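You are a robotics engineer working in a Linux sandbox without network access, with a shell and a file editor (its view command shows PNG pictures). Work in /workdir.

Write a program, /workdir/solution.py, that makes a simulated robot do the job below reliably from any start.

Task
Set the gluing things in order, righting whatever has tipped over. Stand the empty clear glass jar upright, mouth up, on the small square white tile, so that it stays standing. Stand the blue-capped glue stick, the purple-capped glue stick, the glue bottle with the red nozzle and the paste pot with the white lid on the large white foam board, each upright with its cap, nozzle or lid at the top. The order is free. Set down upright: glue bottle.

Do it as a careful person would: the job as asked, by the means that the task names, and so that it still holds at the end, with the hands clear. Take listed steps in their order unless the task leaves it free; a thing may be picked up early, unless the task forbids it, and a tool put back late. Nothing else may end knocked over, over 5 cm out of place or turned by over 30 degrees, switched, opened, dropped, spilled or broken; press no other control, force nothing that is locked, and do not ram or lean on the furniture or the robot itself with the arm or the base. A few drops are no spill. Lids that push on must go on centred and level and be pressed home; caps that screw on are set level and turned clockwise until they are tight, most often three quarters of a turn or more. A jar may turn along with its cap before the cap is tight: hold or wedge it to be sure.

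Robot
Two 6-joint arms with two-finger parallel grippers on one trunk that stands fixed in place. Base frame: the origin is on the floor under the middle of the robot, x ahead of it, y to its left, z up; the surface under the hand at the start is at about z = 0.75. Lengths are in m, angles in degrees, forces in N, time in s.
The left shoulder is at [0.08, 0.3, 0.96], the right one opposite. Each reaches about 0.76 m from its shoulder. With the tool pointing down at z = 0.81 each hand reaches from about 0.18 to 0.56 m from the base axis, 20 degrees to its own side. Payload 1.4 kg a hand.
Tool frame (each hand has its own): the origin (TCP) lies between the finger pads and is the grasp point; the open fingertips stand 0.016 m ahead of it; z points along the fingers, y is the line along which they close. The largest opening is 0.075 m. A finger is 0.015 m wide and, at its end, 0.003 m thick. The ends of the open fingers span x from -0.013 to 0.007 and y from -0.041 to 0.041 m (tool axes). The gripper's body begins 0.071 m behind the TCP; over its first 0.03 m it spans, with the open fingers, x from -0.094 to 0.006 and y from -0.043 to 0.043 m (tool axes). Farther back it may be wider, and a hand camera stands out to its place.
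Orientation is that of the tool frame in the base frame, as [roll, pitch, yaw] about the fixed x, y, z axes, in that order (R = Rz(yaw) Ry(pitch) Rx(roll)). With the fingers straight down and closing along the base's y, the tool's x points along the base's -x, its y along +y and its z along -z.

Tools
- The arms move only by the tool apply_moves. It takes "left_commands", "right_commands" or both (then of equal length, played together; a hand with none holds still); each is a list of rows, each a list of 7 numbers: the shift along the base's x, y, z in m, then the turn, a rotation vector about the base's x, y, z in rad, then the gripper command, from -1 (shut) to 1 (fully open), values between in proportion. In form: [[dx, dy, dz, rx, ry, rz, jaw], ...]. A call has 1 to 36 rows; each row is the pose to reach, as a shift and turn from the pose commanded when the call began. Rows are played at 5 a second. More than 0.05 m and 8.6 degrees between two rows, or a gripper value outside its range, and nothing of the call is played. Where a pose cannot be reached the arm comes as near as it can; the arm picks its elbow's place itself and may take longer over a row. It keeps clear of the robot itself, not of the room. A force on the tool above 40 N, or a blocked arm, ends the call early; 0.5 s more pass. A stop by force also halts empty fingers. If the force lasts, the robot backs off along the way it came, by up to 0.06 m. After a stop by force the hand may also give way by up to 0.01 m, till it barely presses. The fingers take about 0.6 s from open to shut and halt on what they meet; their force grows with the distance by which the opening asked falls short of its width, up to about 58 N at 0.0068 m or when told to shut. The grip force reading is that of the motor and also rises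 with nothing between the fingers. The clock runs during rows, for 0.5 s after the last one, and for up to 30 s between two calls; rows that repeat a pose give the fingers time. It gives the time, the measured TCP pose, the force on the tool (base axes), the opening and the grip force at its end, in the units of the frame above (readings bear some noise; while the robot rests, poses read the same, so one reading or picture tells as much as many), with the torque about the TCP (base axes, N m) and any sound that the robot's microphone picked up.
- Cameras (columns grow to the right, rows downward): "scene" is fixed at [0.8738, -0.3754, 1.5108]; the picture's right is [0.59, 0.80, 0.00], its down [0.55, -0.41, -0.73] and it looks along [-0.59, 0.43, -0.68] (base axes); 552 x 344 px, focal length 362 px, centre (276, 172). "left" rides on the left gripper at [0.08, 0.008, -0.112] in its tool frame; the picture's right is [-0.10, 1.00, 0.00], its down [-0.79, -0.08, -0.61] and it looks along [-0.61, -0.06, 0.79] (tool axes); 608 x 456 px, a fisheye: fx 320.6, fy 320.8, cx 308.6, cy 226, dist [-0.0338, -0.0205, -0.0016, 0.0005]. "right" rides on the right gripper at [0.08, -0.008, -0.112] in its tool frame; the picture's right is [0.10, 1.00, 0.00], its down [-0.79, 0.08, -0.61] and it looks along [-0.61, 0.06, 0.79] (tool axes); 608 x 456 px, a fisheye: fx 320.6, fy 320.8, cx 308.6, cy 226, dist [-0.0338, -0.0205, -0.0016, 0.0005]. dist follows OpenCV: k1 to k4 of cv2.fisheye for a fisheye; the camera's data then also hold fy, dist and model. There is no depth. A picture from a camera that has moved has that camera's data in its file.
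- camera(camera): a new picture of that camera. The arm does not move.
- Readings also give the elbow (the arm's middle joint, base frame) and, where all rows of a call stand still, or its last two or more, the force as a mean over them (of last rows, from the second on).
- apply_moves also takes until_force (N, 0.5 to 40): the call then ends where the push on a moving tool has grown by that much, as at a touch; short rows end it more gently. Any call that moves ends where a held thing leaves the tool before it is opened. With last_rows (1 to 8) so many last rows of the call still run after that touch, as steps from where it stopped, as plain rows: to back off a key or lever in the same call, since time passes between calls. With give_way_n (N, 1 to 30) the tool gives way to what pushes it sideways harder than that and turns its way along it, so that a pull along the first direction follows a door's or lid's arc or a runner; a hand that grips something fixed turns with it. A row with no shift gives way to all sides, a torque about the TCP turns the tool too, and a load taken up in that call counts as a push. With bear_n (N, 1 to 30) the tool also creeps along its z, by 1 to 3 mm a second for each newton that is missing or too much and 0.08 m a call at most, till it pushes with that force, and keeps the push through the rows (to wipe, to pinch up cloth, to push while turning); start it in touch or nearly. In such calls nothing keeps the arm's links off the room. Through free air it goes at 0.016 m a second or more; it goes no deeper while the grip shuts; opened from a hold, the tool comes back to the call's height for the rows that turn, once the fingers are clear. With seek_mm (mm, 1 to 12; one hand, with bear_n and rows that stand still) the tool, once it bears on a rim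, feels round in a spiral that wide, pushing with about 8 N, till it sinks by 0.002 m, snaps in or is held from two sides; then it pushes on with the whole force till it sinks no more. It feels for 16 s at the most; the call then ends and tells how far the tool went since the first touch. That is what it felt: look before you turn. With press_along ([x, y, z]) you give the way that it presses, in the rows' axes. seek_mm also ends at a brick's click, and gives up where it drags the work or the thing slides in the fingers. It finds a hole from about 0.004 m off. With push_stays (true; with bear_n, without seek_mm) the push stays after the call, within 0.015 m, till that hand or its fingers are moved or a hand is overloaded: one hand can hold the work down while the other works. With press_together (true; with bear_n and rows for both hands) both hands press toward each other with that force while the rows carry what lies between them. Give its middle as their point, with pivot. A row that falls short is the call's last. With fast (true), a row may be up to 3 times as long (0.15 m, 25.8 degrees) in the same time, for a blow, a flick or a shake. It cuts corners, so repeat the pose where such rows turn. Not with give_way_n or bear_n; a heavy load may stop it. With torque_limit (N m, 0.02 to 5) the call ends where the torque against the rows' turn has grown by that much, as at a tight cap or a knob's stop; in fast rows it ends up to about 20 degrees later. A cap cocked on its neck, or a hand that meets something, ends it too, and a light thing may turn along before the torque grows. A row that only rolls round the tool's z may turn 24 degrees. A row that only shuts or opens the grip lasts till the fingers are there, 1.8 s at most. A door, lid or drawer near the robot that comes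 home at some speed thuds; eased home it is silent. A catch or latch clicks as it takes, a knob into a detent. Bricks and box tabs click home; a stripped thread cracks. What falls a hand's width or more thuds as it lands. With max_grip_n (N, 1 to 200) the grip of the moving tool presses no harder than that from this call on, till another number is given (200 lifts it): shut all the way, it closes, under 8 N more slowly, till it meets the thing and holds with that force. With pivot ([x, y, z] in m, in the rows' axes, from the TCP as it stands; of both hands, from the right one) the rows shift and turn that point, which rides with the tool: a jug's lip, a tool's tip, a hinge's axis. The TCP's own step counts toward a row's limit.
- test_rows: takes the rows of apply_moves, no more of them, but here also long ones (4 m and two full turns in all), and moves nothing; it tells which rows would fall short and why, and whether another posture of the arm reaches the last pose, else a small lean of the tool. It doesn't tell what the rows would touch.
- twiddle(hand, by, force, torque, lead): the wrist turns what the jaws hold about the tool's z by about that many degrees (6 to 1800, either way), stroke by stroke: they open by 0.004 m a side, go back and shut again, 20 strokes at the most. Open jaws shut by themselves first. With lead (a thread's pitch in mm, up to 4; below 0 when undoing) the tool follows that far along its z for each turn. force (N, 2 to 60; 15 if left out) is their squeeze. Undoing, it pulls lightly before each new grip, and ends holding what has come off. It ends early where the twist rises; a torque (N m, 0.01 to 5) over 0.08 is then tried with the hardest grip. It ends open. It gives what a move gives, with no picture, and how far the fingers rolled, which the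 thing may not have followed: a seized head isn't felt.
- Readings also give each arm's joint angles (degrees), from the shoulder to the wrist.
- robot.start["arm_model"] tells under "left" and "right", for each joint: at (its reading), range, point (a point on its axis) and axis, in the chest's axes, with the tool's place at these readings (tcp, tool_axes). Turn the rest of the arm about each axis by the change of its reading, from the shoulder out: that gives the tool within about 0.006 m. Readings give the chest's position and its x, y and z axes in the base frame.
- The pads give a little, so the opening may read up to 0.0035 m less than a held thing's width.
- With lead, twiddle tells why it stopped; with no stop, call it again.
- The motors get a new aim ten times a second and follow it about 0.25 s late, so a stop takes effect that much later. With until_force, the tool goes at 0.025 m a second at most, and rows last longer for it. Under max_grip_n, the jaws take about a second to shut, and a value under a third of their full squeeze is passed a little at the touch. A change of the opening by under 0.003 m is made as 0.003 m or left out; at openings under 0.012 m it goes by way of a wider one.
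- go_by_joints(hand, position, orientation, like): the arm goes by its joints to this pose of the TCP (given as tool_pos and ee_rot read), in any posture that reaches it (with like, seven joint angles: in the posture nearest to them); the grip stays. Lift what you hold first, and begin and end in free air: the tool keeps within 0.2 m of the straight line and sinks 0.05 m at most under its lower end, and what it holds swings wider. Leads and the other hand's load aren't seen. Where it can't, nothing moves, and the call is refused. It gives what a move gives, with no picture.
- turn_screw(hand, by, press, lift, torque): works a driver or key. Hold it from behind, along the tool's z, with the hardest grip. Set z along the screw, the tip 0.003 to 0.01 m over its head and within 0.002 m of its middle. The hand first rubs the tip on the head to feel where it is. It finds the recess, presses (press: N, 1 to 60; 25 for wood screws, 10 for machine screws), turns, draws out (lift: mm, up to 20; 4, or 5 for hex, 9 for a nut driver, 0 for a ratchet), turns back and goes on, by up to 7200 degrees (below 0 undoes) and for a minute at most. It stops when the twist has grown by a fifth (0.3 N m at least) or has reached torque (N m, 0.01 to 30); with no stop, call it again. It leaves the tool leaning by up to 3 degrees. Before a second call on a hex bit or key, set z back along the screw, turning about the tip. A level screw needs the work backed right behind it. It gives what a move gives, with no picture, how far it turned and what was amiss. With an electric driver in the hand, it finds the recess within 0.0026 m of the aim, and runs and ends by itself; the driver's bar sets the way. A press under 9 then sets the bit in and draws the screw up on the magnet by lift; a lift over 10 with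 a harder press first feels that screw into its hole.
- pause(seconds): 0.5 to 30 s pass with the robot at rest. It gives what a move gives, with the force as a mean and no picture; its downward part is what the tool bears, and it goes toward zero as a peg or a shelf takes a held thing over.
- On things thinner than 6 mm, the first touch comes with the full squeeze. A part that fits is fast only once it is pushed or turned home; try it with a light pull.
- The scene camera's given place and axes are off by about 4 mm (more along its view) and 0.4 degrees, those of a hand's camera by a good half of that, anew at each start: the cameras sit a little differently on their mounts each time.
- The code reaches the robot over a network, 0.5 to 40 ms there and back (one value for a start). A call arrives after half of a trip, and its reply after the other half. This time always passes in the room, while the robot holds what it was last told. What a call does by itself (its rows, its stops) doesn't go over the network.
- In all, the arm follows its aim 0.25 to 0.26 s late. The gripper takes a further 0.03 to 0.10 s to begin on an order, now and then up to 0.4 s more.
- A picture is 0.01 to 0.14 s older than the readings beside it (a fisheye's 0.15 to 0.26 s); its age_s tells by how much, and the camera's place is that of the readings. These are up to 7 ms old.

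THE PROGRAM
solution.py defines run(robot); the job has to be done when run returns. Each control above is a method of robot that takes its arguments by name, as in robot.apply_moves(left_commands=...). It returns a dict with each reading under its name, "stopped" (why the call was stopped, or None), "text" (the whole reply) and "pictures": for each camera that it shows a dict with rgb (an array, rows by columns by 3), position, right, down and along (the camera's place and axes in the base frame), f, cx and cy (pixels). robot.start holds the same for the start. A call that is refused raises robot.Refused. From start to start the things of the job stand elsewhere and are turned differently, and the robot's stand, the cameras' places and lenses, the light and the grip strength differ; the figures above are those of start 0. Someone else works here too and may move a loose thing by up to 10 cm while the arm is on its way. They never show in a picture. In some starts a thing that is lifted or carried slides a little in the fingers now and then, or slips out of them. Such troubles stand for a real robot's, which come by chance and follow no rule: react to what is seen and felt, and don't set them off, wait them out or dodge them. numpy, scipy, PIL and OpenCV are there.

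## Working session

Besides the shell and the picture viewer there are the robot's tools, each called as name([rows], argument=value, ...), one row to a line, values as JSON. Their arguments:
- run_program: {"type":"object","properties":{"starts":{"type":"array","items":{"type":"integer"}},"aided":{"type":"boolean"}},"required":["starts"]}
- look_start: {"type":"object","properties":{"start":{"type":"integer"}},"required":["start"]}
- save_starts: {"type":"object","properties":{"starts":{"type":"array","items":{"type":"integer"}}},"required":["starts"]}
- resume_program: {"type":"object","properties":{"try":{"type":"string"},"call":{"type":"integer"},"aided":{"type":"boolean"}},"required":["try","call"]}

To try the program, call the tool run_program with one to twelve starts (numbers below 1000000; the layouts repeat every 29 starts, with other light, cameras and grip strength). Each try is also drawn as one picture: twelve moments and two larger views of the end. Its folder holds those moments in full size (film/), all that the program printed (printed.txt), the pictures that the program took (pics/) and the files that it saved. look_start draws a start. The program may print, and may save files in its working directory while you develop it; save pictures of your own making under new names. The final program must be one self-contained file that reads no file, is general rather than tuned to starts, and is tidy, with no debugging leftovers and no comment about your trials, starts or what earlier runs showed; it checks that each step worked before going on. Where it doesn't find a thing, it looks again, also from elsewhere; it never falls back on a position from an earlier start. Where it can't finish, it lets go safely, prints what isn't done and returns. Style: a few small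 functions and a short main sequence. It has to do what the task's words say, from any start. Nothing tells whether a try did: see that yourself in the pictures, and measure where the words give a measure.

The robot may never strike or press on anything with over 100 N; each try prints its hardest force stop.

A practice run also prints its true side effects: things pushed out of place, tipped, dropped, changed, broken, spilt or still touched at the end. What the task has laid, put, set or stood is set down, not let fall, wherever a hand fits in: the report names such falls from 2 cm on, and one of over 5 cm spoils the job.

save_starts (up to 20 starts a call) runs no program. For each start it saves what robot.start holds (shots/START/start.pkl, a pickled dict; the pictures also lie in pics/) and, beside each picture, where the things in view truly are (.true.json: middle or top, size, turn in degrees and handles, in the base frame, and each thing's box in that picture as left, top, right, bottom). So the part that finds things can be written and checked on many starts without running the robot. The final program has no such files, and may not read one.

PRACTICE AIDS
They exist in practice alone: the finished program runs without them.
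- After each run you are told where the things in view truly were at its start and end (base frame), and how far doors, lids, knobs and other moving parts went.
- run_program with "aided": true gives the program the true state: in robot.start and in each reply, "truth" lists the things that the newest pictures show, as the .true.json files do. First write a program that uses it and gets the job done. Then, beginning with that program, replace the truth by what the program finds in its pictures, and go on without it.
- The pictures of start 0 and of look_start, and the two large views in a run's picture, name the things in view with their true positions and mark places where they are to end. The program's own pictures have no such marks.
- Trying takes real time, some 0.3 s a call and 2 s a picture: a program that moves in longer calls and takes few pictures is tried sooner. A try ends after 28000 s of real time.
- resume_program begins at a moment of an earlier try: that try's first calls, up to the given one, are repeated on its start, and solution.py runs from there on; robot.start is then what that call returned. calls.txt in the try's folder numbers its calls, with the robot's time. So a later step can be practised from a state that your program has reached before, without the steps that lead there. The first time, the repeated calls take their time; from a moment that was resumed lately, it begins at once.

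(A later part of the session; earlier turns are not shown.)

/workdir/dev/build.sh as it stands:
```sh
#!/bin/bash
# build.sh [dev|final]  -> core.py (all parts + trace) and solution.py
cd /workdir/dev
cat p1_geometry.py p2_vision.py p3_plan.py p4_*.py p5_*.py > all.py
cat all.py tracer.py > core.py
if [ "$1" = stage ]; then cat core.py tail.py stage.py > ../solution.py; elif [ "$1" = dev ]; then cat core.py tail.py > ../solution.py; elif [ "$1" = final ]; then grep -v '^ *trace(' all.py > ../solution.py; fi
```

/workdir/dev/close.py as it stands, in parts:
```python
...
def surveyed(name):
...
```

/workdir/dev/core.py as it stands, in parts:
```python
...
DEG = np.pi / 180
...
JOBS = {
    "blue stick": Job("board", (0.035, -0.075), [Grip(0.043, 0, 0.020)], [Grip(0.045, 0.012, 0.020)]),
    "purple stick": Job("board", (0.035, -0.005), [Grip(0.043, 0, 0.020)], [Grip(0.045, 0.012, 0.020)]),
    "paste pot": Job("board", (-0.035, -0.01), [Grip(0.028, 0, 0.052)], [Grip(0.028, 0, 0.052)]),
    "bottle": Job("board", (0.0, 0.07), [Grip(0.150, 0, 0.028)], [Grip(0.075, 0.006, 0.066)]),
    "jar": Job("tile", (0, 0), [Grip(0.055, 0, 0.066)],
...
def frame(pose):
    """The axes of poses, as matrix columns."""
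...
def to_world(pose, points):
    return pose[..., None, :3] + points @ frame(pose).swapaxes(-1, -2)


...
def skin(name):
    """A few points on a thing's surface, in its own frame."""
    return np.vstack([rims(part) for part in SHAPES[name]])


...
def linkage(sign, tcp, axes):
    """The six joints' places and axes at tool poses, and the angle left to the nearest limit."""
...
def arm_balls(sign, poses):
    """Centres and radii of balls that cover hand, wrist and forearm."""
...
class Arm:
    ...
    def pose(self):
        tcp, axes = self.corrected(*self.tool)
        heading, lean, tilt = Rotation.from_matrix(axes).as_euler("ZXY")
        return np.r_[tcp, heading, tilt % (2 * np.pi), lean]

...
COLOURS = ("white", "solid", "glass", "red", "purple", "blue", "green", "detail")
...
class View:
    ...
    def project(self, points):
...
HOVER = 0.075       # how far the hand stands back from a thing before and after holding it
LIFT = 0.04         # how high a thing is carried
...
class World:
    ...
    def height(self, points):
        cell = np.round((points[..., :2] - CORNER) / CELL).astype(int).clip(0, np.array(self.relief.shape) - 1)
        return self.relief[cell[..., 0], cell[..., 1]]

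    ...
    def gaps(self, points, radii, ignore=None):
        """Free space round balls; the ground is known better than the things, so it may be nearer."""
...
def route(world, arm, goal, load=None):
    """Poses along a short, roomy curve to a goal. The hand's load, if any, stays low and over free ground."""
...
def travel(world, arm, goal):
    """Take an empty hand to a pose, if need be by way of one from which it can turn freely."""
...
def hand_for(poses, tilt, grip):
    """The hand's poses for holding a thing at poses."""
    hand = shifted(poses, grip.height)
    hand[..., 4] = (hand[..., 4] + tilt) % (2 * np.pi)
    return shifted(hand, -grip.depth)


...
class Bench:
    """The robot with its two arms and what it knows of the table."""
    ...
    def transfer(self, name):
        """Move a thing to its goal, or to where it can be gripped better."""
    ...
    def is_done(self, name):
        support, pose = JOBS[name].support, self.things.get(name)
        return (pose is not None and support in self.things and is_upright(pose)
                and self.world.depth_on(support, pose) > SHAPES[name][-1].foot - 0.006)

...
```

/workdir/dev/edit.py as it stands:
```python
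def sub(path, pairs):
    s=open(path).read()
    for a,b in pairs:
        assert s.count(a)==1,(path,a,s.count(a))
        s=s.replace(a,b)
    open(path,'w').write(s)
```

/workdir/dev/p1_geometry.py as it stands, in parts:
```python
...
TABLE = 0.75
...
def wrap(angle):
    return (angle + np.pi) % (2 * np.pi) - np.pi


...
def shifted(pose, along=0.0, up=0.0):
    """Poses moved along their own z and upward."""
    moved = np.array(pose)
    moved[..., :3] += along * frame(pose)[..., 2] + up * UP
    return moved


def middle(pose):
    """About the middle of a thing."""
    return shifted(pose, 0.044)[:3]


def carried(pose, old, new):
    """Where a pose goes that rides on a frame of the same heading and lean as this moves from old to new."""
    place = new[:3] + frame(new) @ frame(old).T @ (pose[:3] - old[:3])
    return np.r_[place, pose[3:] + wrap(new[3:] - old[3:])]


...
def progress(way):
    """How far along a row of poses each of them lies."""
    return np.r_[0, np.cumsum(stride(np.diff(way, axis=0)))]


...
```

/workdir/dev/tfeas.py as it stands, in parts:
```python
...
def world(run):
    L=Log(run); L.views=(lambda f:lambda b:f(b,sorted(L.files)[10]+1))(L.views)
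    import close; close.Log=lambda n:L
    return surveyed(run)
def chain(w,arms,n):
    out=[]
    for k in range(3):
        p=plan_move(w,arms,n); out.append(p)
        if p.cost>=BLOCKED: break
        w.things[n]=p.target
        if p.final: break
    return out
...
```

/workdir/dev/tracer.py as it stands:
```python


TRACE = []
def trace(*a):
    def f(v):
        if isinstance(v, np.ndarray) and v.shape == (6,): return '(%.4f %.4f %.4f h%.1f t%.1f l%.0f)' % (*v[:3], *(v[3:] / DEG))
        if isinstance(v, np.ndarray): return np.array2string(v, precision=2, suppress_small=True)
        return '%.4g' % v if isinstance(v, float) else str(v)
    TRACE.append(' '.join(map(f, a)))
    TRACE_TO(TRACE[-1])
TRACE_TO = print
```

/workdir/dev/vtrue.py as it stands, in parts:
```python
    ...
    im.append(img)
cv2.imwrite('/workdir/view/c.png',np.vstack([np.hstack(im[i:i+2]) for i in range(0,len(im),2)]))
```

```bash
cd /workdir/dev; ls /workdir; ls /workdir/runs | tr '\n' ' '; cat replay.py; grep -n "plan jar\|no clear\|held jar" /workdir/runs/014_start19/trace.txt | head -50
```

```text
dev
pics
runs
shots
solution.py
start0
view
003_start0 004_start0 004_start12 004_start8 005_start12 006_start12 007_start2 007_start5 007_start9 008_start2 008_start23 008_start5 008_start9 009_start0 009_start2 010_start0 010_start1 010_start3 010_start5 011_start1 011_start3 011_start4 011_start6 012_start0 012_start1 012_start10 012_start5 012_start6 012_start7 013_start1 013_start10 013_start11 013_start13 013_start14 013_start15 014_start16 014_start17 014_start18 014_start19 import os; os.environ["OMP_NUM_THREADS"]=os.environ["OPENBLAS_NUM_THREADS"]="1"
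import sys,time
from lay import *
from core import *
import core
from tplan import d
class Log:
    """runs/<name>: entries (method, kwargs, reply), pictures filled in from pics/"""
    def __init__(s,name):
        s.dir='/workdir/runs/'+name; s.log=pickle.load(open(s.dir+'/log.pkl','rb')); s.start=s.log[0][2]; s.n=int(name.split('start')[1])
        s.files=dict(zip([i for i,e in enumerate(s.log) if e[0]=='camera'],sorted(glob.glob(s.dir+'/pics/*.png'),key=lambda f:int(os.path.basename(f).split('_')[0]))[3:]))
        s.truth0=poses(truth(s.n%29))
    def picture(s,i):
        cam=s.log[i][1]['camera']; p=dict(s.log[i][2]['pictures'][cam]); p['rgb']=cv2.imread(s.files[i])[:,:,::-1].copy(); return cam,p
    def views(s,b,upto=None):
        out=[]
        for i,(m,kw,r) in enumerate(s.log[:upto]):
            if 'left_tool_pos' in r:
                for a in b.arms: a.note(r)
            if m=='camera':
                cam,p=s.picture(i); v=View(p,{'left':b.arms[0],'right':b.arms[1]}.get(cam),b.arms); v.rgb=p['rgb']; v.i=i; v.truth=r.get('truth'); out.append(v)
        return out
def draw(v,things,col=(0,255,0),img=None):
    img=v.rgb[:,:,::-1].copy() if img is None else img
    for n,p in things.items():
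        for part in SHAPES[n]:
            pts,_,L=outline(part,p[None],v.eye)
            for q in v.project(pts[0][L[0]!=0]):
                if abs(q).max()<2000: cv2.circle(img,(int(round(q[0])),int(round(q[1]))),0,col,-1)
    return img
def sheet(imgs,path,cols=4,scale=1):
    imgs=[cv2.copyMakeBorder(i,0,456-i.shape[0],0,608-i.shape[1],0) for i in imgs]
    while len(imgs)%cols: imgs.append(0*imgs[0])
    im=np.vstack([np.hstack(imgs[i:i+cols]) for i in range(0,len(imgs),cols)])
    cv2.imwrite('/workdir/view/'+path,cv2.resize(im,None,fx=scale,fy=scale,interpolation=cv2.INTER_AREA))
184:401 plan jar left 11.59 (0.5486 0.2400 0.7830 h1.1 t160.0 l0) (0.4274 0.3997 0.7830 h105.0 t160.0 l0)
201:423 held jar (0.5001 0.2404 0.8247 h0.8 t89.9 l0) 65.8
208:430 held jar (0.4782 0.2896 0.8234 h52.1 t88.9 l-1) 65.8
212:434 held jar (0.4408 0.3524 0.8232 h105.4 t89.7 l0) 65.8
221:445 plan jar left 4.195 (0.4269 0.3982 0.7830 h105.3 t215.0 l0) (0.3777 0.1255 0.8060 h-75.0 t125.0 l0)
236:465 held jar (0.4424 0.3532 0.8227 h105.6 t89.6 l0) 65.1
252:484 TROUBLE found no clear way
260:568 plan jar left 4.212 (0.4290 0.4001 0.7830 h104.7 t215.0 l0) (0.3777 0.1255 0.8060 h-75.0 t125.0 l0)
276:590 held jar (0.4429 0.3515 0.8235 h106.0 t89.8 l-0) 65.7
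291:608 TROUBLE found no clear way
299:692 plan jar left 4.209 (0.4282 0.3994 0.7830 h104.7 t215.0 l0) (0.3777 0.1255 0.8060 h-75.0 t125.0 l0)
312:711 held jar (0.4416 0.3516 0.8237 h105.2 t89.9 l0) 64.7
327:729 TROUBLE found no clear way
335:813 plan jar left 4.21 (0.4291 0.3983 0.7830 h104.5 t215.0 l0) (0.3777 0.1255 0.8060 h-75.0 t125.0 l0)
351:835 held jar (0.4426 0.3506 0.8230 h105.8 t89.8 l1) 65.8
367:854 TROUBLE found no clear way
375:938 plan jar left 4.207 (0.4296 0.3980 0.7830 h104.7 t215.0 l0) (0.3777 0.1255 0.8060 h-75.0 t125.0 l0)
389:958 held jar (0.4428 0.3502 0.8234 h105.2 t89.7 l0) 64.8
406:978 TROUBLE found no clear way
414:1062 plan jar left 4.212 (0.4308 0.3972 0.7830 h104.4 t215.0 l0) (0.3777 0.1255 0.8060 h-75.0 t125.0 l0)
484:1369 plan jar left 4.238 (0.4263 0.4059 0.7830 h104.0 t215.0 l0) (0.3777 0.1255 0.8060 h-75.0 t125.0 l0)
```

```bash
cd /workdir/dev; ./build.sh dev; cat > tload0.py <<'EOF'
from tfeas import *
class A:
    def __init__(s,sign): s.sign=sign
L,b,views=world('014_start19'); w=b.world
for n,p in w.things.items(): print(n,d(p))
for n in list(JOBS)[:4]: chain(w,b.arms,n)
a=A(1); a.pose=np.array([0.4269,0.3982,0.823,105.3*DEG,215*DEG,0])
w.things['jar']=np.array([0.4424,0.3532,0.8227,105.6*DEG,90*DEG,0])
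goal=np.array([0.3777,0.1255,0.846,-75*DEG,125*DEG,0])
held=(to_world(w.things['jar'],skin('jar'))-a.pose[:3])@frame(a.pose)
way=np.linspace(a.pose,goal,21)
for p in way:
    pl,ax,sl=linkage(1,p[:3],frame(p))
    print(d(p),'slack %.0f'%(sl/DEG),'gap %.0f'%(1e3*w.gaps(*arm_balls(1,p),'jar').min()),'load %.0f'%(1e3*w.gaps(to_world(p,held),0,'jar').min()))
ok=0
for k in range(10):
    try: route(w,a,goal,'jar'); ok+=1
    except Trouble: pass
print(ok)
EOF
python tload0.py
```

```text
board (0.381 -0.180 0.750 h0 t0 l0)
bottle (0.514 0.009 0.750 h89 t0 l0)
blue stick (0.531 -0.220 0.750 h-7 t0 l0)
purple stick (0.550 -0.130 0.750 h-7 t0 l0)
tile (0.377 0.125 0.750 h22 t0 l0)
paste pot (0.391 0.020 0.750 h-14 t0 l0)
paint pot (0.430 0.239 0.750 h-19 t0 l0)
jar (0.499 0.239 0.783 h1 t90 l0)
(0.427 0.398 0.823 h105 t215 l0) slack 33 gap 59 load 45
(0.424 0.385 0.824 h96 t210 l0) slack 29 gap 60 load 42
(0.422 0.371 0.825 h87 t206 l0) slack 27 gap 61 load 40
(0.420 0.357 0.826 h78 t202 l0) slack 26 gap 62 load 38
(0.417 0.344 0.828 h69 t197 l0) slack 27 gap 61 load 29
(0.415 0.330 0.829 h60 t192 l0) slack 28 gap 43 load 15
(0.412 0.316 0.830 h51 t188 l0) slack 31 gap 26 load 7
(0.410 0.303 0.831 h42 t184 l0) slack 35 gap 14 load 4
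(0.407 0.289 0.832 h33 t179 l0) slack 39 gap 12 load 6
(0.405 0.275 0.833 h24 t174 l0) slack 45 gap 13 load 7
(0.402 0.262 0.835 h15 t170 l0) slack 50 gap 14 load 9
(0.400 0.248 0.836 h6 t166 l0) slack 54 gap 20 load 9
(0.397 0.235 0.837 h-3 t161 l0) slack 49 gap 25 load 8
(0.395 0.221 0.838 h-12 t156 l0) slack 44 gap 19 load 7
(0.392 0.207 0.839 h-21 t152 l0) slack 39 gap 20 load 7
(0.390 0.194 0.840 h-30 t148 l0) slack 35 gap 21 load 12
(0.388 0.180 0.841 h-39 t143 l0) slack 32 gap 24 load 20
(0.385 0.166 0.843 h-48 t138 l0) slack 30 gap 35 load 29
(0.383 0.153 0.844 h-57 t134 l0) slack 29 gap 51 load 41
(0.380 0.139 0.845 h-66 t130 l0) slack 30 gap 63 load 45
(0.378 0.126 0.846 h-75 t125 l0) slack 29 gap 58 load 48
10
```

```bash
cd /workdir/dev; sed -n 221,260p /workdir/runs/014_start19/trace.txt | cut -c1-200
```

```text
445 plan jar left 4.195 (0.4269 0.3982 0.7830 h105.3 t215.0 l0) (0.3777 0.1255 0.8060 h-75.0 t125.0 l0)
448 search jar True 0 (0.4409 0.3534 0.7830 h106.1 t90.0 l-0) [0.69 0.17 0.17 0.2  0.24 0.35 0.29 0.5  0.39]
450 sight jar (0.4401 0.3500 0.7830 h105.3 t90.0 l0) (0.4409 0.3528 0.7793 h105.7 t90.0 l0) 0.555
451 settle 1.577
452 settle 0.547
454 sight jar (0.4409 0.3528 0.7830 h105.7 t90.0 l0) (0.4413 0.3520 0.7787 h105.5 t90.0 l0) 0.6072
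455 settle 1.382
457 sight jar (0.4413 0.3520 0.7830 h105.5 t90.0 l0) (0.4415 0.3523 0.7793 h105.8 t90.0 l0) 0.5909
457 settle 1.534
458 settle 1.193
458 mouth 0.2265
459 grip jar 0.0651
462 settle 4.995
463 settle 0.6988
465 slide jar 0 1.013 0.9132 0.2107
465 held jar (0.4424 0.3532 0.8227 h105.6 t89.6 l0) 65.1
466 settle 6.983e-05
468 lower [-0.18  0.39 -1.31]
469 lower [ 0.03  0.01 -2.21]
470 lower [-0.02 -0.09 -4.41]
471 lower [ 0.55  0.71 -8.4 ]
472 lower [ -1.15  -0.7  -13.01]
473 lower [ -0.58   0.12 -17.61]
474 lower [  1.26   0.31 -20.71]
475 lower [ -2.11   0.12 -26.24]
476 lower [ -0.33  -0.67 -31.2 ]
477 lower [  1.9    1.52 -34.  ]
478 lower [ -0.68  -0.87 -39.74]
479 lower [ -0.9   -0.77 -43.32]
480 lower [  1.     0.04 -43.9 ]
481 lower [  1.2   -1.05 -44.2 ]
484 TROUBLE found no clear way
502 search paste pot False 7 (0.8219 0.3638 0.7760 h194.9 t90.0 l-0) [0.29 0.34 0.37 0.25 0.34 0.37 0.24 0.41]
528 search paste pot False 6 (0.8094 0.3587 0.7760 h193.7 t90.0 l-0) [0.19 0.25 0.28 0.2  0.34 0.35 0.36 0.33]
548 search paste pot False 5 (0.8056 0.2345 0.7760 h174.2 t90.0 l0) [0.38 0.2  0.23 0.22 0.38 0.39 0.37 0.37]
568 search paste pot False 4 (0.8096 0.2351 0.7760 h171.0 t90.0 l-0) [0.38 0.24 0.2  0.17 0.39 0.37 0.35 0.35]
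568 search paint pot True 0 (0.4289 0.2384 0.7500 h19.1 t-0.0 l-0) [0.88 0.73 0.73 0.39 0.24 0.38 0.37 0.26 0.3 ]
568 search jar True 0 (0.4417 0.3518 0.7830 h104.7 t90.0 l0) [0.84 0.23 0.16 0.09 0.15 0.69 0.66 0.68 0.43]
568 mouth 2.353
568 plan jar left 4.212 (0.4290 0.4001 0.7830 h104.7 t215.0 l0) (0.3777 0.1255 0.8060 h-75.0 t125.0 l0)
```

```bash
cd /workdir/dev; cat edit.py
python - <<'EOF'
from edit import sub
sub('p1_geometry.py',[("return np.r_[place, pose[3:] + wrap(new[3:] - old[3:])]","return np.r_[place, pose[3:] + new[3:] - old[3:]]")])
EOF
./build.sh dev
cat > tload.py <<'EOF'
"""whole job with ideal arms in a logged world, things moved / fallen at random: do the plans and routes hold?"""
from tfeas import *
import collections
class A:
    def __init__(s,side): s.side=side; s.sign=1 if side=='left' else -1; s.pose=np.array([0.28,0.56*s.sign,1.02,0.5*s.sign,155*DEG,0]); s.opening=0.075; s.length=0
    def follow(s,w,v,**k): s.length+=progress(w)[-1]; s.pose=w[-1]+rng.normal(size=6)*[.001,.001,.001,.004,.004,.004]
    def move(s,g,*a,**k): s.follow(np.array([s.pose,g]),0)
    def settle(s,g): pass
class B(Bench):
    def __init__(s,w): s.world=w; s.things=w.things; s.arms=[A('left'),A('right')]; s.setbacks=dict.fromkeys(JOBS,0); s.top=0
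    def look(s,arm=None): return None
    def take(s,plan):
        s.plan=plan; h=hand_for(plan.source,plan.tilt,plan.grip); travel(s.world,plan.arm,shifted(h,-HOVER)); plan.arm.move(h); plan.arm.opening=plan.grip.width
        hand=plan.arm.pose; s.things[plan.name]=np.r_[plan.source[:3],hand[3],plan.source[4],hand[5]]
    def convey(s,plan,way):
        low=max(to_world(carried(s.things[plan.name],plan.arm.pose,p),skin(plan.name))[:,2].min() for p in way)-TABLE; s.top=max(s.top,low)
        Bench.convey(s,plan,way)
    def aim(s,plan,view): return plan.target
    def set_down(s,arm,above,drop): arm.move(shifted(above,up=-LIFT))
    def give_up(s,plan): pass
    def confirm(s,n,v,g): return g
core.slide=lambda *a:(0,1)
run=sys.argv[1]; L,b,views=world(run); w=b.world; th0=dict(w.things); rng=np.random.default_rng(int(run.split('start')[1])); res=collections.Counter(); tops=[]
for t in range(int(sys.argv[2])):
    w.things.update(th0); bb=B(w); what=''
    if t:
        n=list(JOBS)[rng.integers(4)] if t%2 else 'jar'
        for _ in range(200):
            a=rng.random()*7; q=th0[n].copy(); m=middle(q); m[:2]+=rng.uniform(.04,.1)*np.array([np.cos(a),np.sin(a)]); q[3]=rng.uniform(-3.14,3.14); q[:3]=m; q=shifted(q,-0.044)
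            pts=to_world(q,skin(n))
            if w.gaps(pts+[0,0,0.008],0,n).min()>0.008 and (w.height(pts)<TABLE+0.001).all(): w.things[n]=q; what=n+d(q); break
    for n in JOBS:
        for k in range(4):
            if bb.is_done(n): break
            try: bb.transfer(n)
            except Trouble as e: res[str(e)]+=1; print(run,t,what,'|',n,k,e); break
        else: print(run,t,what,n,'never'); res['never']+=1
        res['moves']+=k
    tops.append(bb.top)
print(run,dict(res),'highest carry',np.round(np.percentile(tops,[50,100])*1e3))
EOF
time python tload.py 014_start19 6
```

```text
def sub(path, pairs):
    s=open(path).read()
    for a,b in pairs:
        assert s.count(a)==1,(path,a,s.count(a))
        s=s.replace(a,b)
    open(path,'w').write(s)
014_start19 {'moves': 36} highest carry [47. 47.]
real	0m49.587s
user	0m46.684s
sys	0m2.840s
```

```bash
cd /workdir/dev; mkdir -p /tmp/tl; cp core.py /tmp/tl/core_snapshot.py; (for r in 011_start3 011_start4 012_start0 012_start5 012_start6 012_start7 013_start1 013_start10 013_start11 013_start13 013_start14 013_start15 014_start16 014_start17 014_start18; do python tload.py $r 13; done > /tmp/tl/out1.txt 2>&1 &) ; cat vs.py; cat vmap.py; cat pics.py; cat story.py | head -40
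```

```text
"""vs.py RUN:call,call RUN:call : sights with the traced pose drawn"""
from close import *
im=[]
for a in sys.argv[1:]:
    run,ids=a.split(':'); ids=list(map(int,ids.split(','))); L,b,views=surveyed(run)
    for i in ids:
        v=[v for v in views if v.i<=i][-1]; S=[(n,P[-1]) for j,n,P in traced(L) if j==i]; img=draw(v,dict(S[:1])); cv2.putText(img,run[9:]+' '+str(i),(60,30),0,1,(0,255,255),2); im.append(img)
sheet(im,'c.png',min(len(im),4 if len(im)>6 else 3),0.8 if len(im)>6 else 0.9)
"""vmap.py RUN:call,... : picture + colour maps with the traced outline"""
from tconf import *
im=[]
for a in sys.argv[1:]:
    run,ids=a.split(':'); L,b,views=surveyed(run); TT=things_at(L,b)
    for i in map(int,ids.split(',')):
        v=[v for v in views if v.i<=i and v.arm][-1]; n,P=[(n,P) for j,n,P in traced(L) if j==i][0]
        v.covering(TT[i,n],but=n); sp=STANDING if is_upright(P[0]) and n in JOBS else LYING
        p=refit([v],n,P[1],(7,3),sp); s=likeness([v],n,p[None],unseen=0.35)[0]
        img=draw(v,{n:p}); cv2.putText(img,'%s %d %.2f'%(run[9:],i,s),(60,30),0,1,(0,255,255),2); im.append(img)
        cols=[SHAPES[n][0].colour,SHAPES[n][-1].colour]
        for c in cols:
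            m=v.maps[COLOURS.index(c)]+v.blind[int(c in('solid','glass'))]; g=np.nan_to_num(m*(200 if c!='glass' else 100)+(0 if c!='glass' else 60)).clip(0,255).astype(np.uint8); g=np.dstack([g]*3); g[np.isnan(m)]=(90,0,60)
            im.append(draw(v,{n:p},img=g))
sheet(im,'c.png',3,0.8)
"""pics.py RUN i j k : sheet of the pictures taken at (or just before) these calls"""
from replay import *
L=Log(sys.argv[1]); im=[]
for i in map(int,sys.argv[2:]):
    k=max(j for j in L.files if j<=i); a=cv2.imread(L.files[k]); cv2.putText(a,str(k),(60,30),0,1,(0,255,255),2); im.append(a)
sheet(im,'c.png',min(len(im),3),0.9)
"""story.py RUN [from [to]] : trace merged with changes of the truth"""
import sys,pickle,numpy as np
d='/workdir/runs/'+sys.argv[1]; log=pickle.load(open(d+'/log.pkl','rb')); lo=int(sys.argv[2]) if len(sys.argv)>2 else 0; hi=int(sys.argv[3]) if len(sys.argv)>3 else 1e9
tr={}
for l in open(d+'/trace.txt'):
    i,_,s=l.rstrip().partition(' ')
    if i.isdigit(): tr.setdefault(int(i),[]).append(s)
last={}
for i,(m,kw,r) in enumerate(log):
    for t in r.get('truth') or []:
        n=t['name']
        if n in('rinsing jar','drip tile','white glue bottle','foam base board','glue stick','paste pot','paint pot') and 'centre' in t:
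            v=np.r_[t['centre'],t.get('tilt',0)/1e3]; L=last.setdefault(n,[])
            if not any(abs(v-u).max()<0.0009 for u in L):
                if n=='glue stick': L.append(v)
                else: L[:]=[v]
                if lo<=i<=hi and i>0: print(i,'      TRUE',n,t['centre'],'yaw',t['yaw'],'tilt',t.get('tilt'),'foot',t['foot_top_z'][0])
    if lo<=i<=hi:
        for s in tr.get(i,[]): print(i,s[:175])
```

```bash
cd /workdir/dev; python rep.py 014_start16 | cut -c1-220 | head -60; grep -n "paste pot" /workdir/runs/014_start16/trace.txt | cut -c1-190 | head -50
```

```text
014_start16 44:blue/R2 80:purp/R2 [112 TROUBLE staged] 131:purp/R17 [153 TROUBLE the fingers don't hold the purple stick well] 171:past/L4 [194 TROUBLE staged] 262:past/R4 316:bott/L2 354:jar/L11 398:jar/R4 [421 TROUBLE 
   low 131:Spurp* 0.65, 180:past 0.23, 183:past 0.17, 220:Spast* 0.55, 242:Spast* 0.53, 262:Spast 0.52, 266:Spast 0.46, 274:past 0.14, 416:jar 0.41, 420:mouth -0.0333, 518:Spast* 0.52, 532:Spast* 0.49, 552:Spast 0.47, 56
   held 486:jar 0mm 0.37/0.27
   settles 50, over tol 76, max 19.3
6:44 search paste pot False 0 (0.3910 -0.0651 0.7500 h-15.5 t0.0 l-0) [0.87 0.28 0.16 0.21 0.32 0.25 0.26 0.27]
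82:171 search paste pot True 0 (0.3924 -0.0658 0.7500 h-3.1 t0.0 l0) [0.99 0.86 0.11 0.08 0.13 0.46 0.39 0.21 0.39]
83:171 plan paste pot left 4.111 (0.3924 -0.0658 0.7780 h-75.0 t130.0 l0) (0.3473 -0.2754 0.7830 h-75.0 t130.0 l0)
84:175 search paste pot True 0 (0.3885 -0.0629 0.7500 h0.3 t0.0 l-0) [ 0.7   0.38  0.    0.48  0.65  0.03 -0.01  0.18  0.17]
85:177 sight paste pot (0.3924 -0.0658 0.7500 h-75.0 t0.0 l0) (0.3899 -0.0692 0.7488 h-75.0 t-0.0 l-0) 0.6673
87:180 sight paste pot (0.3899 -0.0692 0.7500 h-75.0 t-0.0 l-0) (0.3891 -0.0669 0.7495 h-75.0 t-0.0 l-0) 0.2273
89:183 sight paste pot (0.3891 -0.0669 0.7500 h-75.0 t-0.0 l-0) (0.3893 -0.0668 0.7495 h-75.0 t-0.0 l-0) 0.1712
91:184 grip paste pot 0.0496
94:188 STAGE paste pot [2258.   3571.62    0.52 2501.47]
99:220 search paste pot True 1 (0.4884 -0.0972 0.7500 h4.6 t0.0 l-0) [0.16 0.55 0.12 0.11 0.12 0.47 0.44 0.25 0.49]
100:242 search paste pot True 1 (0.4877 -0.0965 0.7500 h6.1 t-0.0 l0) [0.16 0.53 0.12 0.23 0.13 0.49 0.35 0.29 0.52]
101:262 search paste pot False 1 (0.4864 -0.0967 0.7500 h6.3 t-0.0 l0) [-0.01  0.52  0.16  0.21  0.28  0.47  0.5   0.45  0.42]
102:262 plan paste pot right 4.272 (0.4864 -0.0967 0.7780 h60.0 t140.0 l0) (0.3473 -0.2754 0.7830 h-60.0 t140.0 l0)
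103:266 search paste pot True 0 (0.4805 -0.1148 0.7500 h-2.3 t0.0 l0) [0.46 0.39 0.18 0.33 0.01 0.13 0.32 0.07 0.19]
104:268 sight paste pot (0.4864 -0.0967 0.7500 h60.0 t0.0 l0) (0.4826 -0.1108 0.7484 h60.0 t0.0 l0) 0.7198
106:271 sight paste pot (0.4826 -0.1108 0.7500 h60.0 t0.0 l0) (0.4817 -0.1126 0.7476 h60.0 t0.0 l0) 0.6612
108:274 sight paste pot (0.4817 -0.1126 0.7500 h60.0 t0.0 l0) (0.4795 -0.1161 0.7489 h60.0 t0.0 l0) 0.1447
113:278 grip paste pot 0.0552
116:284 slide paste pot 0 0.5615 0.4615 0.1615
117:284 held paste pot (0.4776 -0.1163 0.7888 h60.1 t0.3 l0) 55.2
120:288 slide paste pot 0 0.6532 0.5532 0.2002
121:288 held paste pot (0.3901 -0.0934 0.7903 h20.6 t0.5 l-3) 55.2
127:295 slide paste pot 0 0.5907 0.4907 0.3247
128:295 held paste pot (0.3556 -0.1368 0.7905 h-20.4 t-1.0 l-2) 55.2
133:301 slide paste pot 0 0.6574 0.5574 0.2993
134:301 held paste pot (0.3464 -0.2757 0.7939 h-59.8 t0.0 l-0) 55.2
147:316 sight paste pot (0.3473 -0.2754 0.7550 h-60.0 t0.0 l0) (0.3480 -0.2792 0.7576 h-60.0 t-0.0 l0) 0.4356
290:518 search paste pot True 6 (0.4006 -0.2909 0.7810 h214.7 t90.0 l0) [0.33 0.15 0.18 0.14 0.17 0.41 0.52 0.3  0.21]
291:532 search paste pot True 5 (0.4007 -0.2909 0.7810 h214.6 t90.0 l0) [0.23 0.15 0.11 0.12 0.15 0.49 0.24 0.2  0.2 ]
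292:552 search paste pot False 6 (0.7953 0.3433 0.7760 h202.5 t90.0 l-0) [0.16 0.27 0.34 0.19 0.21 0.4  0.47 0.46 0.45]
293:552 plan paste pot left 1772 (0.7695 0.3325 0.7760 h22.5 t130.0 l-35) (0.5616 0.0031 0.7760 h15.0 t130.0 l0)
294:552 TROUBLE no hand can get at the paste pot
295:564 search paste pot True 5 (0.8145 0.3925 0.7760 h178.4 t90.0 l-0) [0.35 0.25 0.21 0.15 0.14 0.35 0.34 0.31 0.28]
296:574 search paste pot True 5 (0.7290 0.4113 0.7760 h281.0 t90.0 l-0) [0.36 0.3  0.25 0.14 0.14 0.41 0.37 0.35 0.38]
297:594 search paste pot False 5 (0.8490 -0.2527 0.7760 h167.6 t90.0 l-0) [0.28 0.24 0.24 0.25 0.19 0.4  0.39 0.37 0.35]
298:614 search paste pot False 5 (0.8437 -0.2509 0.7760 h168.9 t90.0 l-0) [0.29 0.22 0.17 0.23 0.22 0.42 0.29 0.36 0.3 ]
305:630 plan paste pot right 3016 (0.8162 -0.2455 0.7760 h-11.1 t115.0 l15) (0.3476 -0.2753 0.7830 h-105.0 t205.0 l0)
306:630 TROUBLE no hand can get at the paste pot
307:642 search paste pot True 0 (0.8436 -0.2549 0.7760 h172.1 t90.0 l-0) [0.4  0.2  0.33 0.1  0.09 0.26 0.32 0.19 0.25]
308:652 search paste pot True 0 (0.8429 -0.2561 0.7760 h172.4 t90.0 l-0) [0.4  0.22 0.36 0.12 0.12 0.31 0.27 0.29 0.3 ]
309:672 search paste pot False 6 (0.3978 -0.2909 0.7810 h215.2 t90.0 l-0) [0.27 0.23 0.32 0.29 0.24 0.44 0.53 0.44 0.4 ]
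310:672 plan paste pot right 1734 (0.3749 -0.3070 0.7810 h35.2 t140.0 l-15) (0.4416 -0.4469 0.7760 h15.0 t140.0 l0)
311:672 TROUBLE no hand can get at the paste pot
316:688 search paste pot True 0 (0.3988 -0.2885 0.7810 h216.8 t90.0 l-0) [0.64 0.23 0.17 0.15 0.13 0.44 0.23 0.25 0.28]
323:704 search paste pot True 0 (0.4006 -0.2902 0.7810 h214.8 t90.0 l-0) [0.66 0.19 0.14 0.13 0.16 0.5  0.26 0.14 0.41]
330:720 search paste pot True 0 (0.4011 -0.2894 0.7810 h215.1 t90.0 l-0) [0.67 0.2  0.15 0.18 0.16 0.52 0.22 0.16 0.23]
331:720 plan paste pot right 1816 (0.3782 -0.3055 0.7810 h35.1 t140.0 l-15) (0.4416 -0.4469 0.7760 h15.0 t140.0 l0)
332:720 TROUBLE no hand can get at the paste pot
337:736 search paste pot True 0 (0.4001 -0.2902 0.7810 h215.6 t90.0 l-0) [0.62 0.19 0.13 0.15 0.14 0.47 0.39 0.23 0.15]
338:736 plan paste pot right 1758 (0.3773 -0.3065 0.7810 h35.6 t140.0 l-15) (0.4416 -0.4469 0.7760 h15.0 t140.0 l0)
```

```bash
cd /workdir/dev; cat > vzoom.py <<'EOF'
"""vzoom.py RUN a b x y z [colours]: crops round a point in all views between calls a and b, with colour maps"""
from close import *
run=sys.argv[1]; a,bb=map(int,sys.argv[2:4]); P=np.array(list(map(float,sys.argv[4:7]))); cols=sys.argv[7].split(',') if len(sys.argv)>7 else []
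L,b,views=surveyed(run); rows=[]
for v in views:
    if a<=v.i<=bb:
        u=v.project(P); r=0.06*v.focal[0]/np.linalg.norm(P-v.eye); M=np.array([[110/r,0,110-110/r*u[0]],[0,110/r,110-110/r*u[1]]])
        if not(0<u[0]<v.rgb.shape[1] and 0<u[1]<v.rgb.shape[0]): continue
        ims=[v.rgb[:,:,::-1].copy()]+[np.dstack([(np.nan_to_num(v.maps[COLOURS.index(c)])*(200 if c!='detail' else 120)+(120 if c=='detail' else 0)).clip(0,255).astype(np.uint8)]*3) for c in cols]
        ims=[cv2.warpAffine(i,M,(220,220),flags=cv2.INTER_CUBIC) for i in ims]; cv2.putText(ims[0],str(v.i),(3,18),0,0.6,(0,255,255),1); rows.append(np.vstack(ims))
n=8
while len(rows)>n and len(rows)%n: rows.append(0*rows[0])
cv2.imwrite('/workdir/view/c.png',np.vstack([np.hstack(rows[i:i+n]) for i in range(0,len(rows),n)]))
EOF
python story.py 014_start16 185 265 | grep TRUE; python vzoom.py 014_start16 196 242 0.487 -0.1 0.776 white,solid,detail
```

```text
187       TRUE paste pot [0.384, -0.061, 0.803] yaw -90.0 tilt 2 foot 0.777
188       TRUE paste pot [0.39, -0.066, 0.813] yaw -90.0 tilt 0 foot 0.788
189       TRUE paste pot [0.397, -0.068, 0.826] yaw -84.0 tilt 62 foot 0.785
190       TRUE paste pot [0.485, -0.1, 0.776] yaw -117.0 tilt 94 foot 0.737
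```

View /workdir/view/c.png

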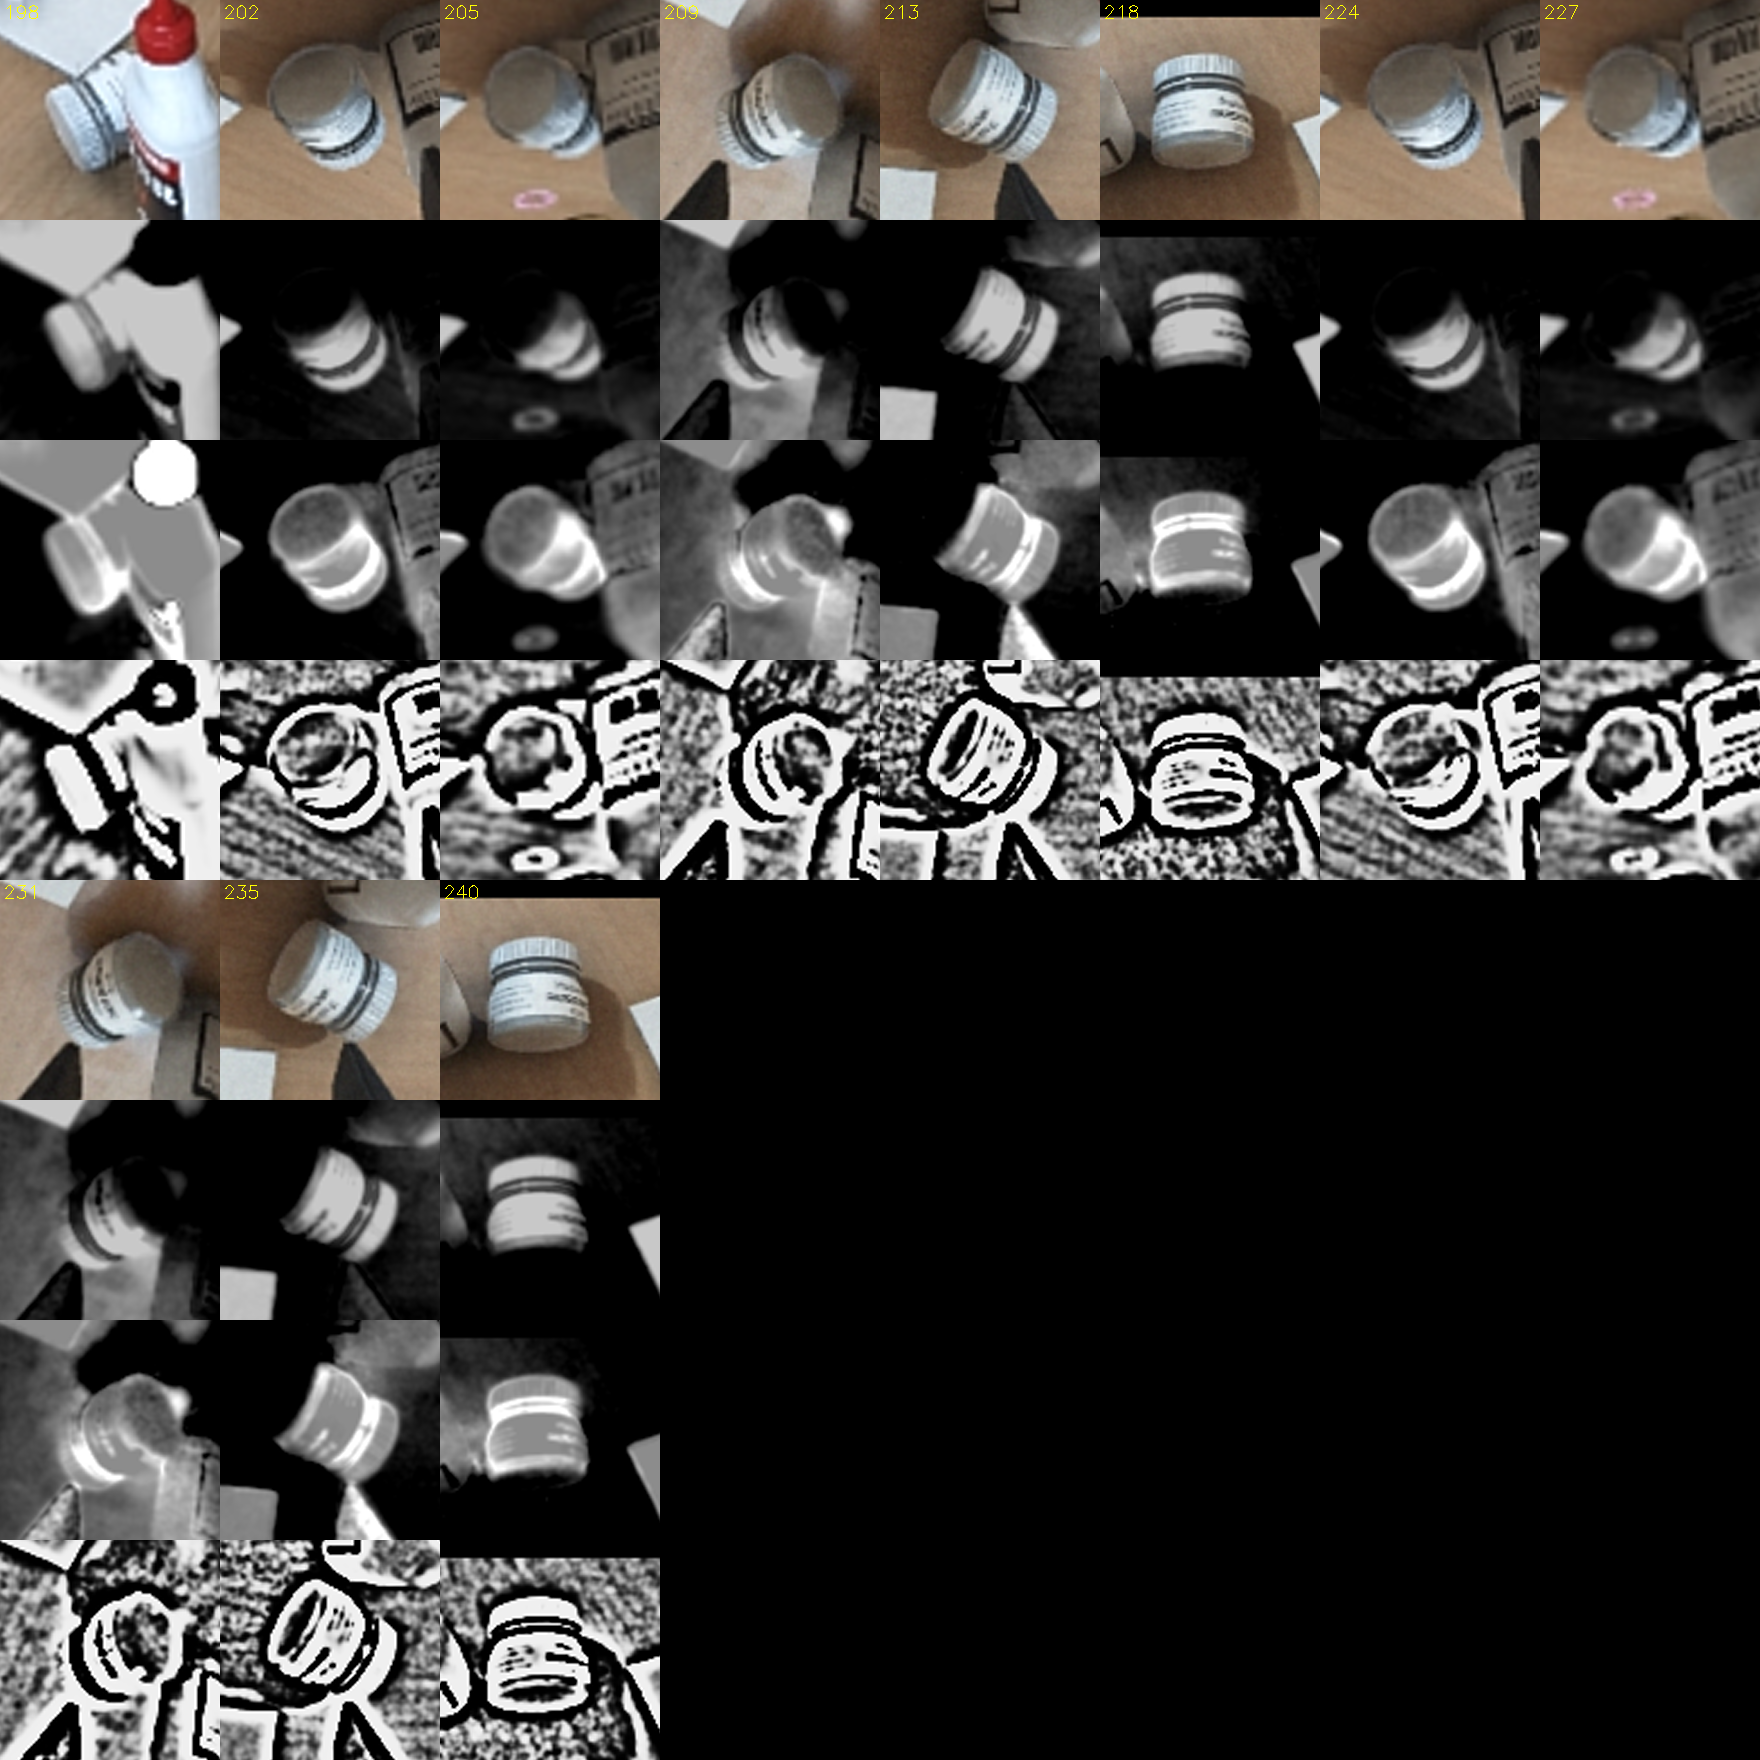

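```bash
cd /workdir/dev; python story.py 014_start16 95 175 | grep -E "TRUE|search|plan|sight|TROUBLE|grip" | cut -c1-170; for r in 17 18 19; do echo $r; python story.py 014_start$r 44 400 | grep -E "TRUE glue.*tilt (8|9)|TRUE paste.*tilt (8|9)|TRUE white.*tilt (8|9)|staged" | cut -c1-170 | head -8; done
```

```text
95 sight purple stick (0.5511 -0.2169 0.7500 h75.0 t-0.0 l-0) (0.5513 -0.2157 0.7504 h75.0 t-0.0 l-0) 0.6183
96       TRUE glue stick [0.551, -0.216, 0.791] yaw -90.0 tilt 0 foot 0.762
96 grip purple stick 0.0194
99       TRUE glue stick [0.549, -0.216, 0.823] yaw -90.0 tilt 1 foot 0.794
100       TRUE glue stick [0.55, -0.216, 0.831] yaw -90.0 tilt 0 foot 0.801
103       TRUE glue stick [0.418, -0.266, 0.84] yaw -90.0 tilt 0 foot 0.811
104       TRUE glue stick [0.414, -0.267, 0.834] yaw -90.0 tilt 0 foot 0.805
106       TRUE glue stick [0.417, -0.267, 0.837] yaw -90.0 tilt 0 foot 0.808
107       TRUE glue stick [0.421, -0.274, 0.842] yaw -78.0 tilt 61 foot 0.817
108       TRUE glue stick [0.424, -0.258, 0.765] yaw -14.0 tilt 90 foot 0.753
112 TROUBLE staged
131 search board True 0 (0.3829 -0.2660 0.7500 h-0.2 t0.0 l-0) [1.1  0.95 0.95 0.95 0.5 ]
131 search blue stick True 0 (0.4202 -0.3408 0.7550 h41.0 t0.0 l-0) [0.85 0.7  0.31 0.01 0.03 0.48 0.33 0.37 0.37]
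131 search purple stick True 7 (0.4491 -0.1652 0.7650 h256.5 t90.0 l-0) [0.3  0.46 0.21 0.14 0.08 0.63 0.65 0.65 0.6 ]
131 plan purple stick right 16.66 (0.4391 -0.2113 0.7768 h76.5 t170.0 l5) (0.5132 -0.1782 0.7718 h-15.0 t170.0 l0)
135 search purple stick True 0 (0.4466 -0.1627 0.7650 h256.8 t90.0 l-0) [0.63 0.22 0.1  0.13 0.1  0.43 0.48 0.28 0.29]
137 sight purple stick (0.4491 -0.1652 0.7650 h76.5 t-90.0 l5) (0.4465 -0.1627 0.7649 h76.8 t-90.0 l5) 0.5433
140 sight purple stick (0.4465 -0.1627 0.7650 h76.8 t-90.0 l5) (0.4465 -0.1622 0.7648 h76.6 t-90.0 l5) 0.5021
146 sight purple stick (0.4465 -0.1622 0.7650 h76.6 t-90.0 l5) (0.4463 -0.1598 0.7610 h76.7 t-90.0 l5) 0.5917
148 grip purple stick 0
153 TROUBLE the fingers don't hold the purple stick well
171 search board True 0 (0.3823 -0.2654 0.7500 h-0.1 t0.0 l-0) [1.09 0.94 0.94 0.94 0.47]
171 search blue stick True 0 (0.4201 -0.3401 0.7550 h43.8 t0.0 l-0) [0.87 0.71 0.09 0.03 0.   0.4  0.28 0.3  0.21]
171 search purple stick True 0 (0.4485 -0.1652 0.7650 h76.4 t-90.0 l-0) [0.8  0.46 0.11 0.13 0.08 0.64 0.65 0.65 0.53]
171 search paste pot True 0 (0.3924 -0.0658 0.7500 h-3.1 t0.0 l0) [0.99 0.86 0.11 0.08 0.13 0.46 0.39 0.21 0.39]
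171 plan paste pot left 4.111 (0.3924 -0.0658 0.7780 h-75.0 t130.0 l0) (0.3473 -0.2754 0.7830 h-75.0 t130.0 l0)
175 search paste pot True 0 (0.3885 -0.0629 0.7500 h0.3 t0.0 l-0) [ 0.7   0.38  0.    0.48  0.65  0.03 -0.01  0.18  0.17]
17
67       TRUE glue stick [0.548, -0.158, 0.763] yaw 99.0 tilt 86 foot 0.748
70 TROUBLE staged
111       TRUE glue stick [0.548, -0.156, 0.763] yaw 100.0 tilt 86 foot 0.748
114       TRUE glue stick [0.548, -0.156, 0.798] yaw 100.0 tilt 86 foot 0.784
115       TRUE glue stick [0.548, -0.156, 0.799] yaw 100.0 tilt 86 foot 0.784
117       TRUE glue stick [0.577, -0.148, 0.807] yaw 106.0 tilt 87 foot 0.793
118       TRUE glue stick [0.575, -0.149, 0.8] yaw 107.0 tilt 86 foot 0.786
119       TRUE glue stick [0.576, -0.149, 0.8] yaw 107.0 tilt 86 foot 0.786
18
71       TRUE glue stick [0.556, -0.338, 0.76] yaw -163.0 tilt 90 foot 0.748
74 TROUBLE staged
102       TRUE glue stick [0.554, -0.339, 0.76] yaw -162.0 tilt 90 foot 0.748
105       TRUE glue stick [0.551, -0.338, 0.794] yaw -164.0 tilt 90 foot 0.782
106       TRUE glue stick [0.554, -0.338, 0.803] yaw -163.0 tilt 90 foot 0.791
109       TRUE glue stick [0.507, -0.36, 0.806] yaw 149.0 tilt 91 foot 0.794
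110       TRUE glue stick [0.509, -0.36, 0.807] yaw 146.0 tilt 91 foot 0.795
111       TRUE glue stick [0.51, -0.361, 0.807] yaw 145.0 tilt 91 foot 0.794
19
108       TRUE glue stick [0.48, -0.19, 0.764] yaw -121.0 tilt 95 foot 0.75
111 TROUBLE staged
144       TRUE glue stick [0.481, -0.189, 0.764] yaw -122.0 tilt 95 foot 0.75
147       TRUE glue stick [0.479, -0.189, 0.797] yaw -124.0 tilt 95 foot 0.783
148       TRUE glue stick [0.482, -0.189, 0.803] yaw -122.0 tilt 95 foot 0.789
151       TRUE glue stick [0.477, -0.33, 0.805] yaw -170.0 tilt 94 foot 0.791
152       TRUE glue stick [0.476, -0.332, 0.805] yaw -171.0 tilt 94 foot 0.791
155       TRUE glue stick [0.399, -0.362, 0.806] yaw 141.0 tilt 94 foot 0.792
```

```bash
cd /workdir/dev; python vzoom.py 014_start16 113 137 0.424 -0.258 0.765 purple; cp /workdir/view/c.png /tmp/a.png; python vzoom.py 014_start17 72 104 0.548 -0.158 0.763 blue; cp /workdir/view/c.png /tmp/b.png;  python vzoom.py 014_start18 75 98 0.556 -0.338 0.76 blue; cp /workdir/view/c.png /tmp/c.png; python - <<'EOF'
import cv2,numpy as np
I=[cv2.imread('/tmp/%s.png'%k)[:440] for k in 'abc']; W=max(i.shape[1] for i in I)
cv2.imwrite('/workdir/view/c.png',np.vstack([cv2.copyMakeBorder(i,0,0,0,W-i.shape[1],0) for i in I]))
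EOF
```

```text
(no output)
```

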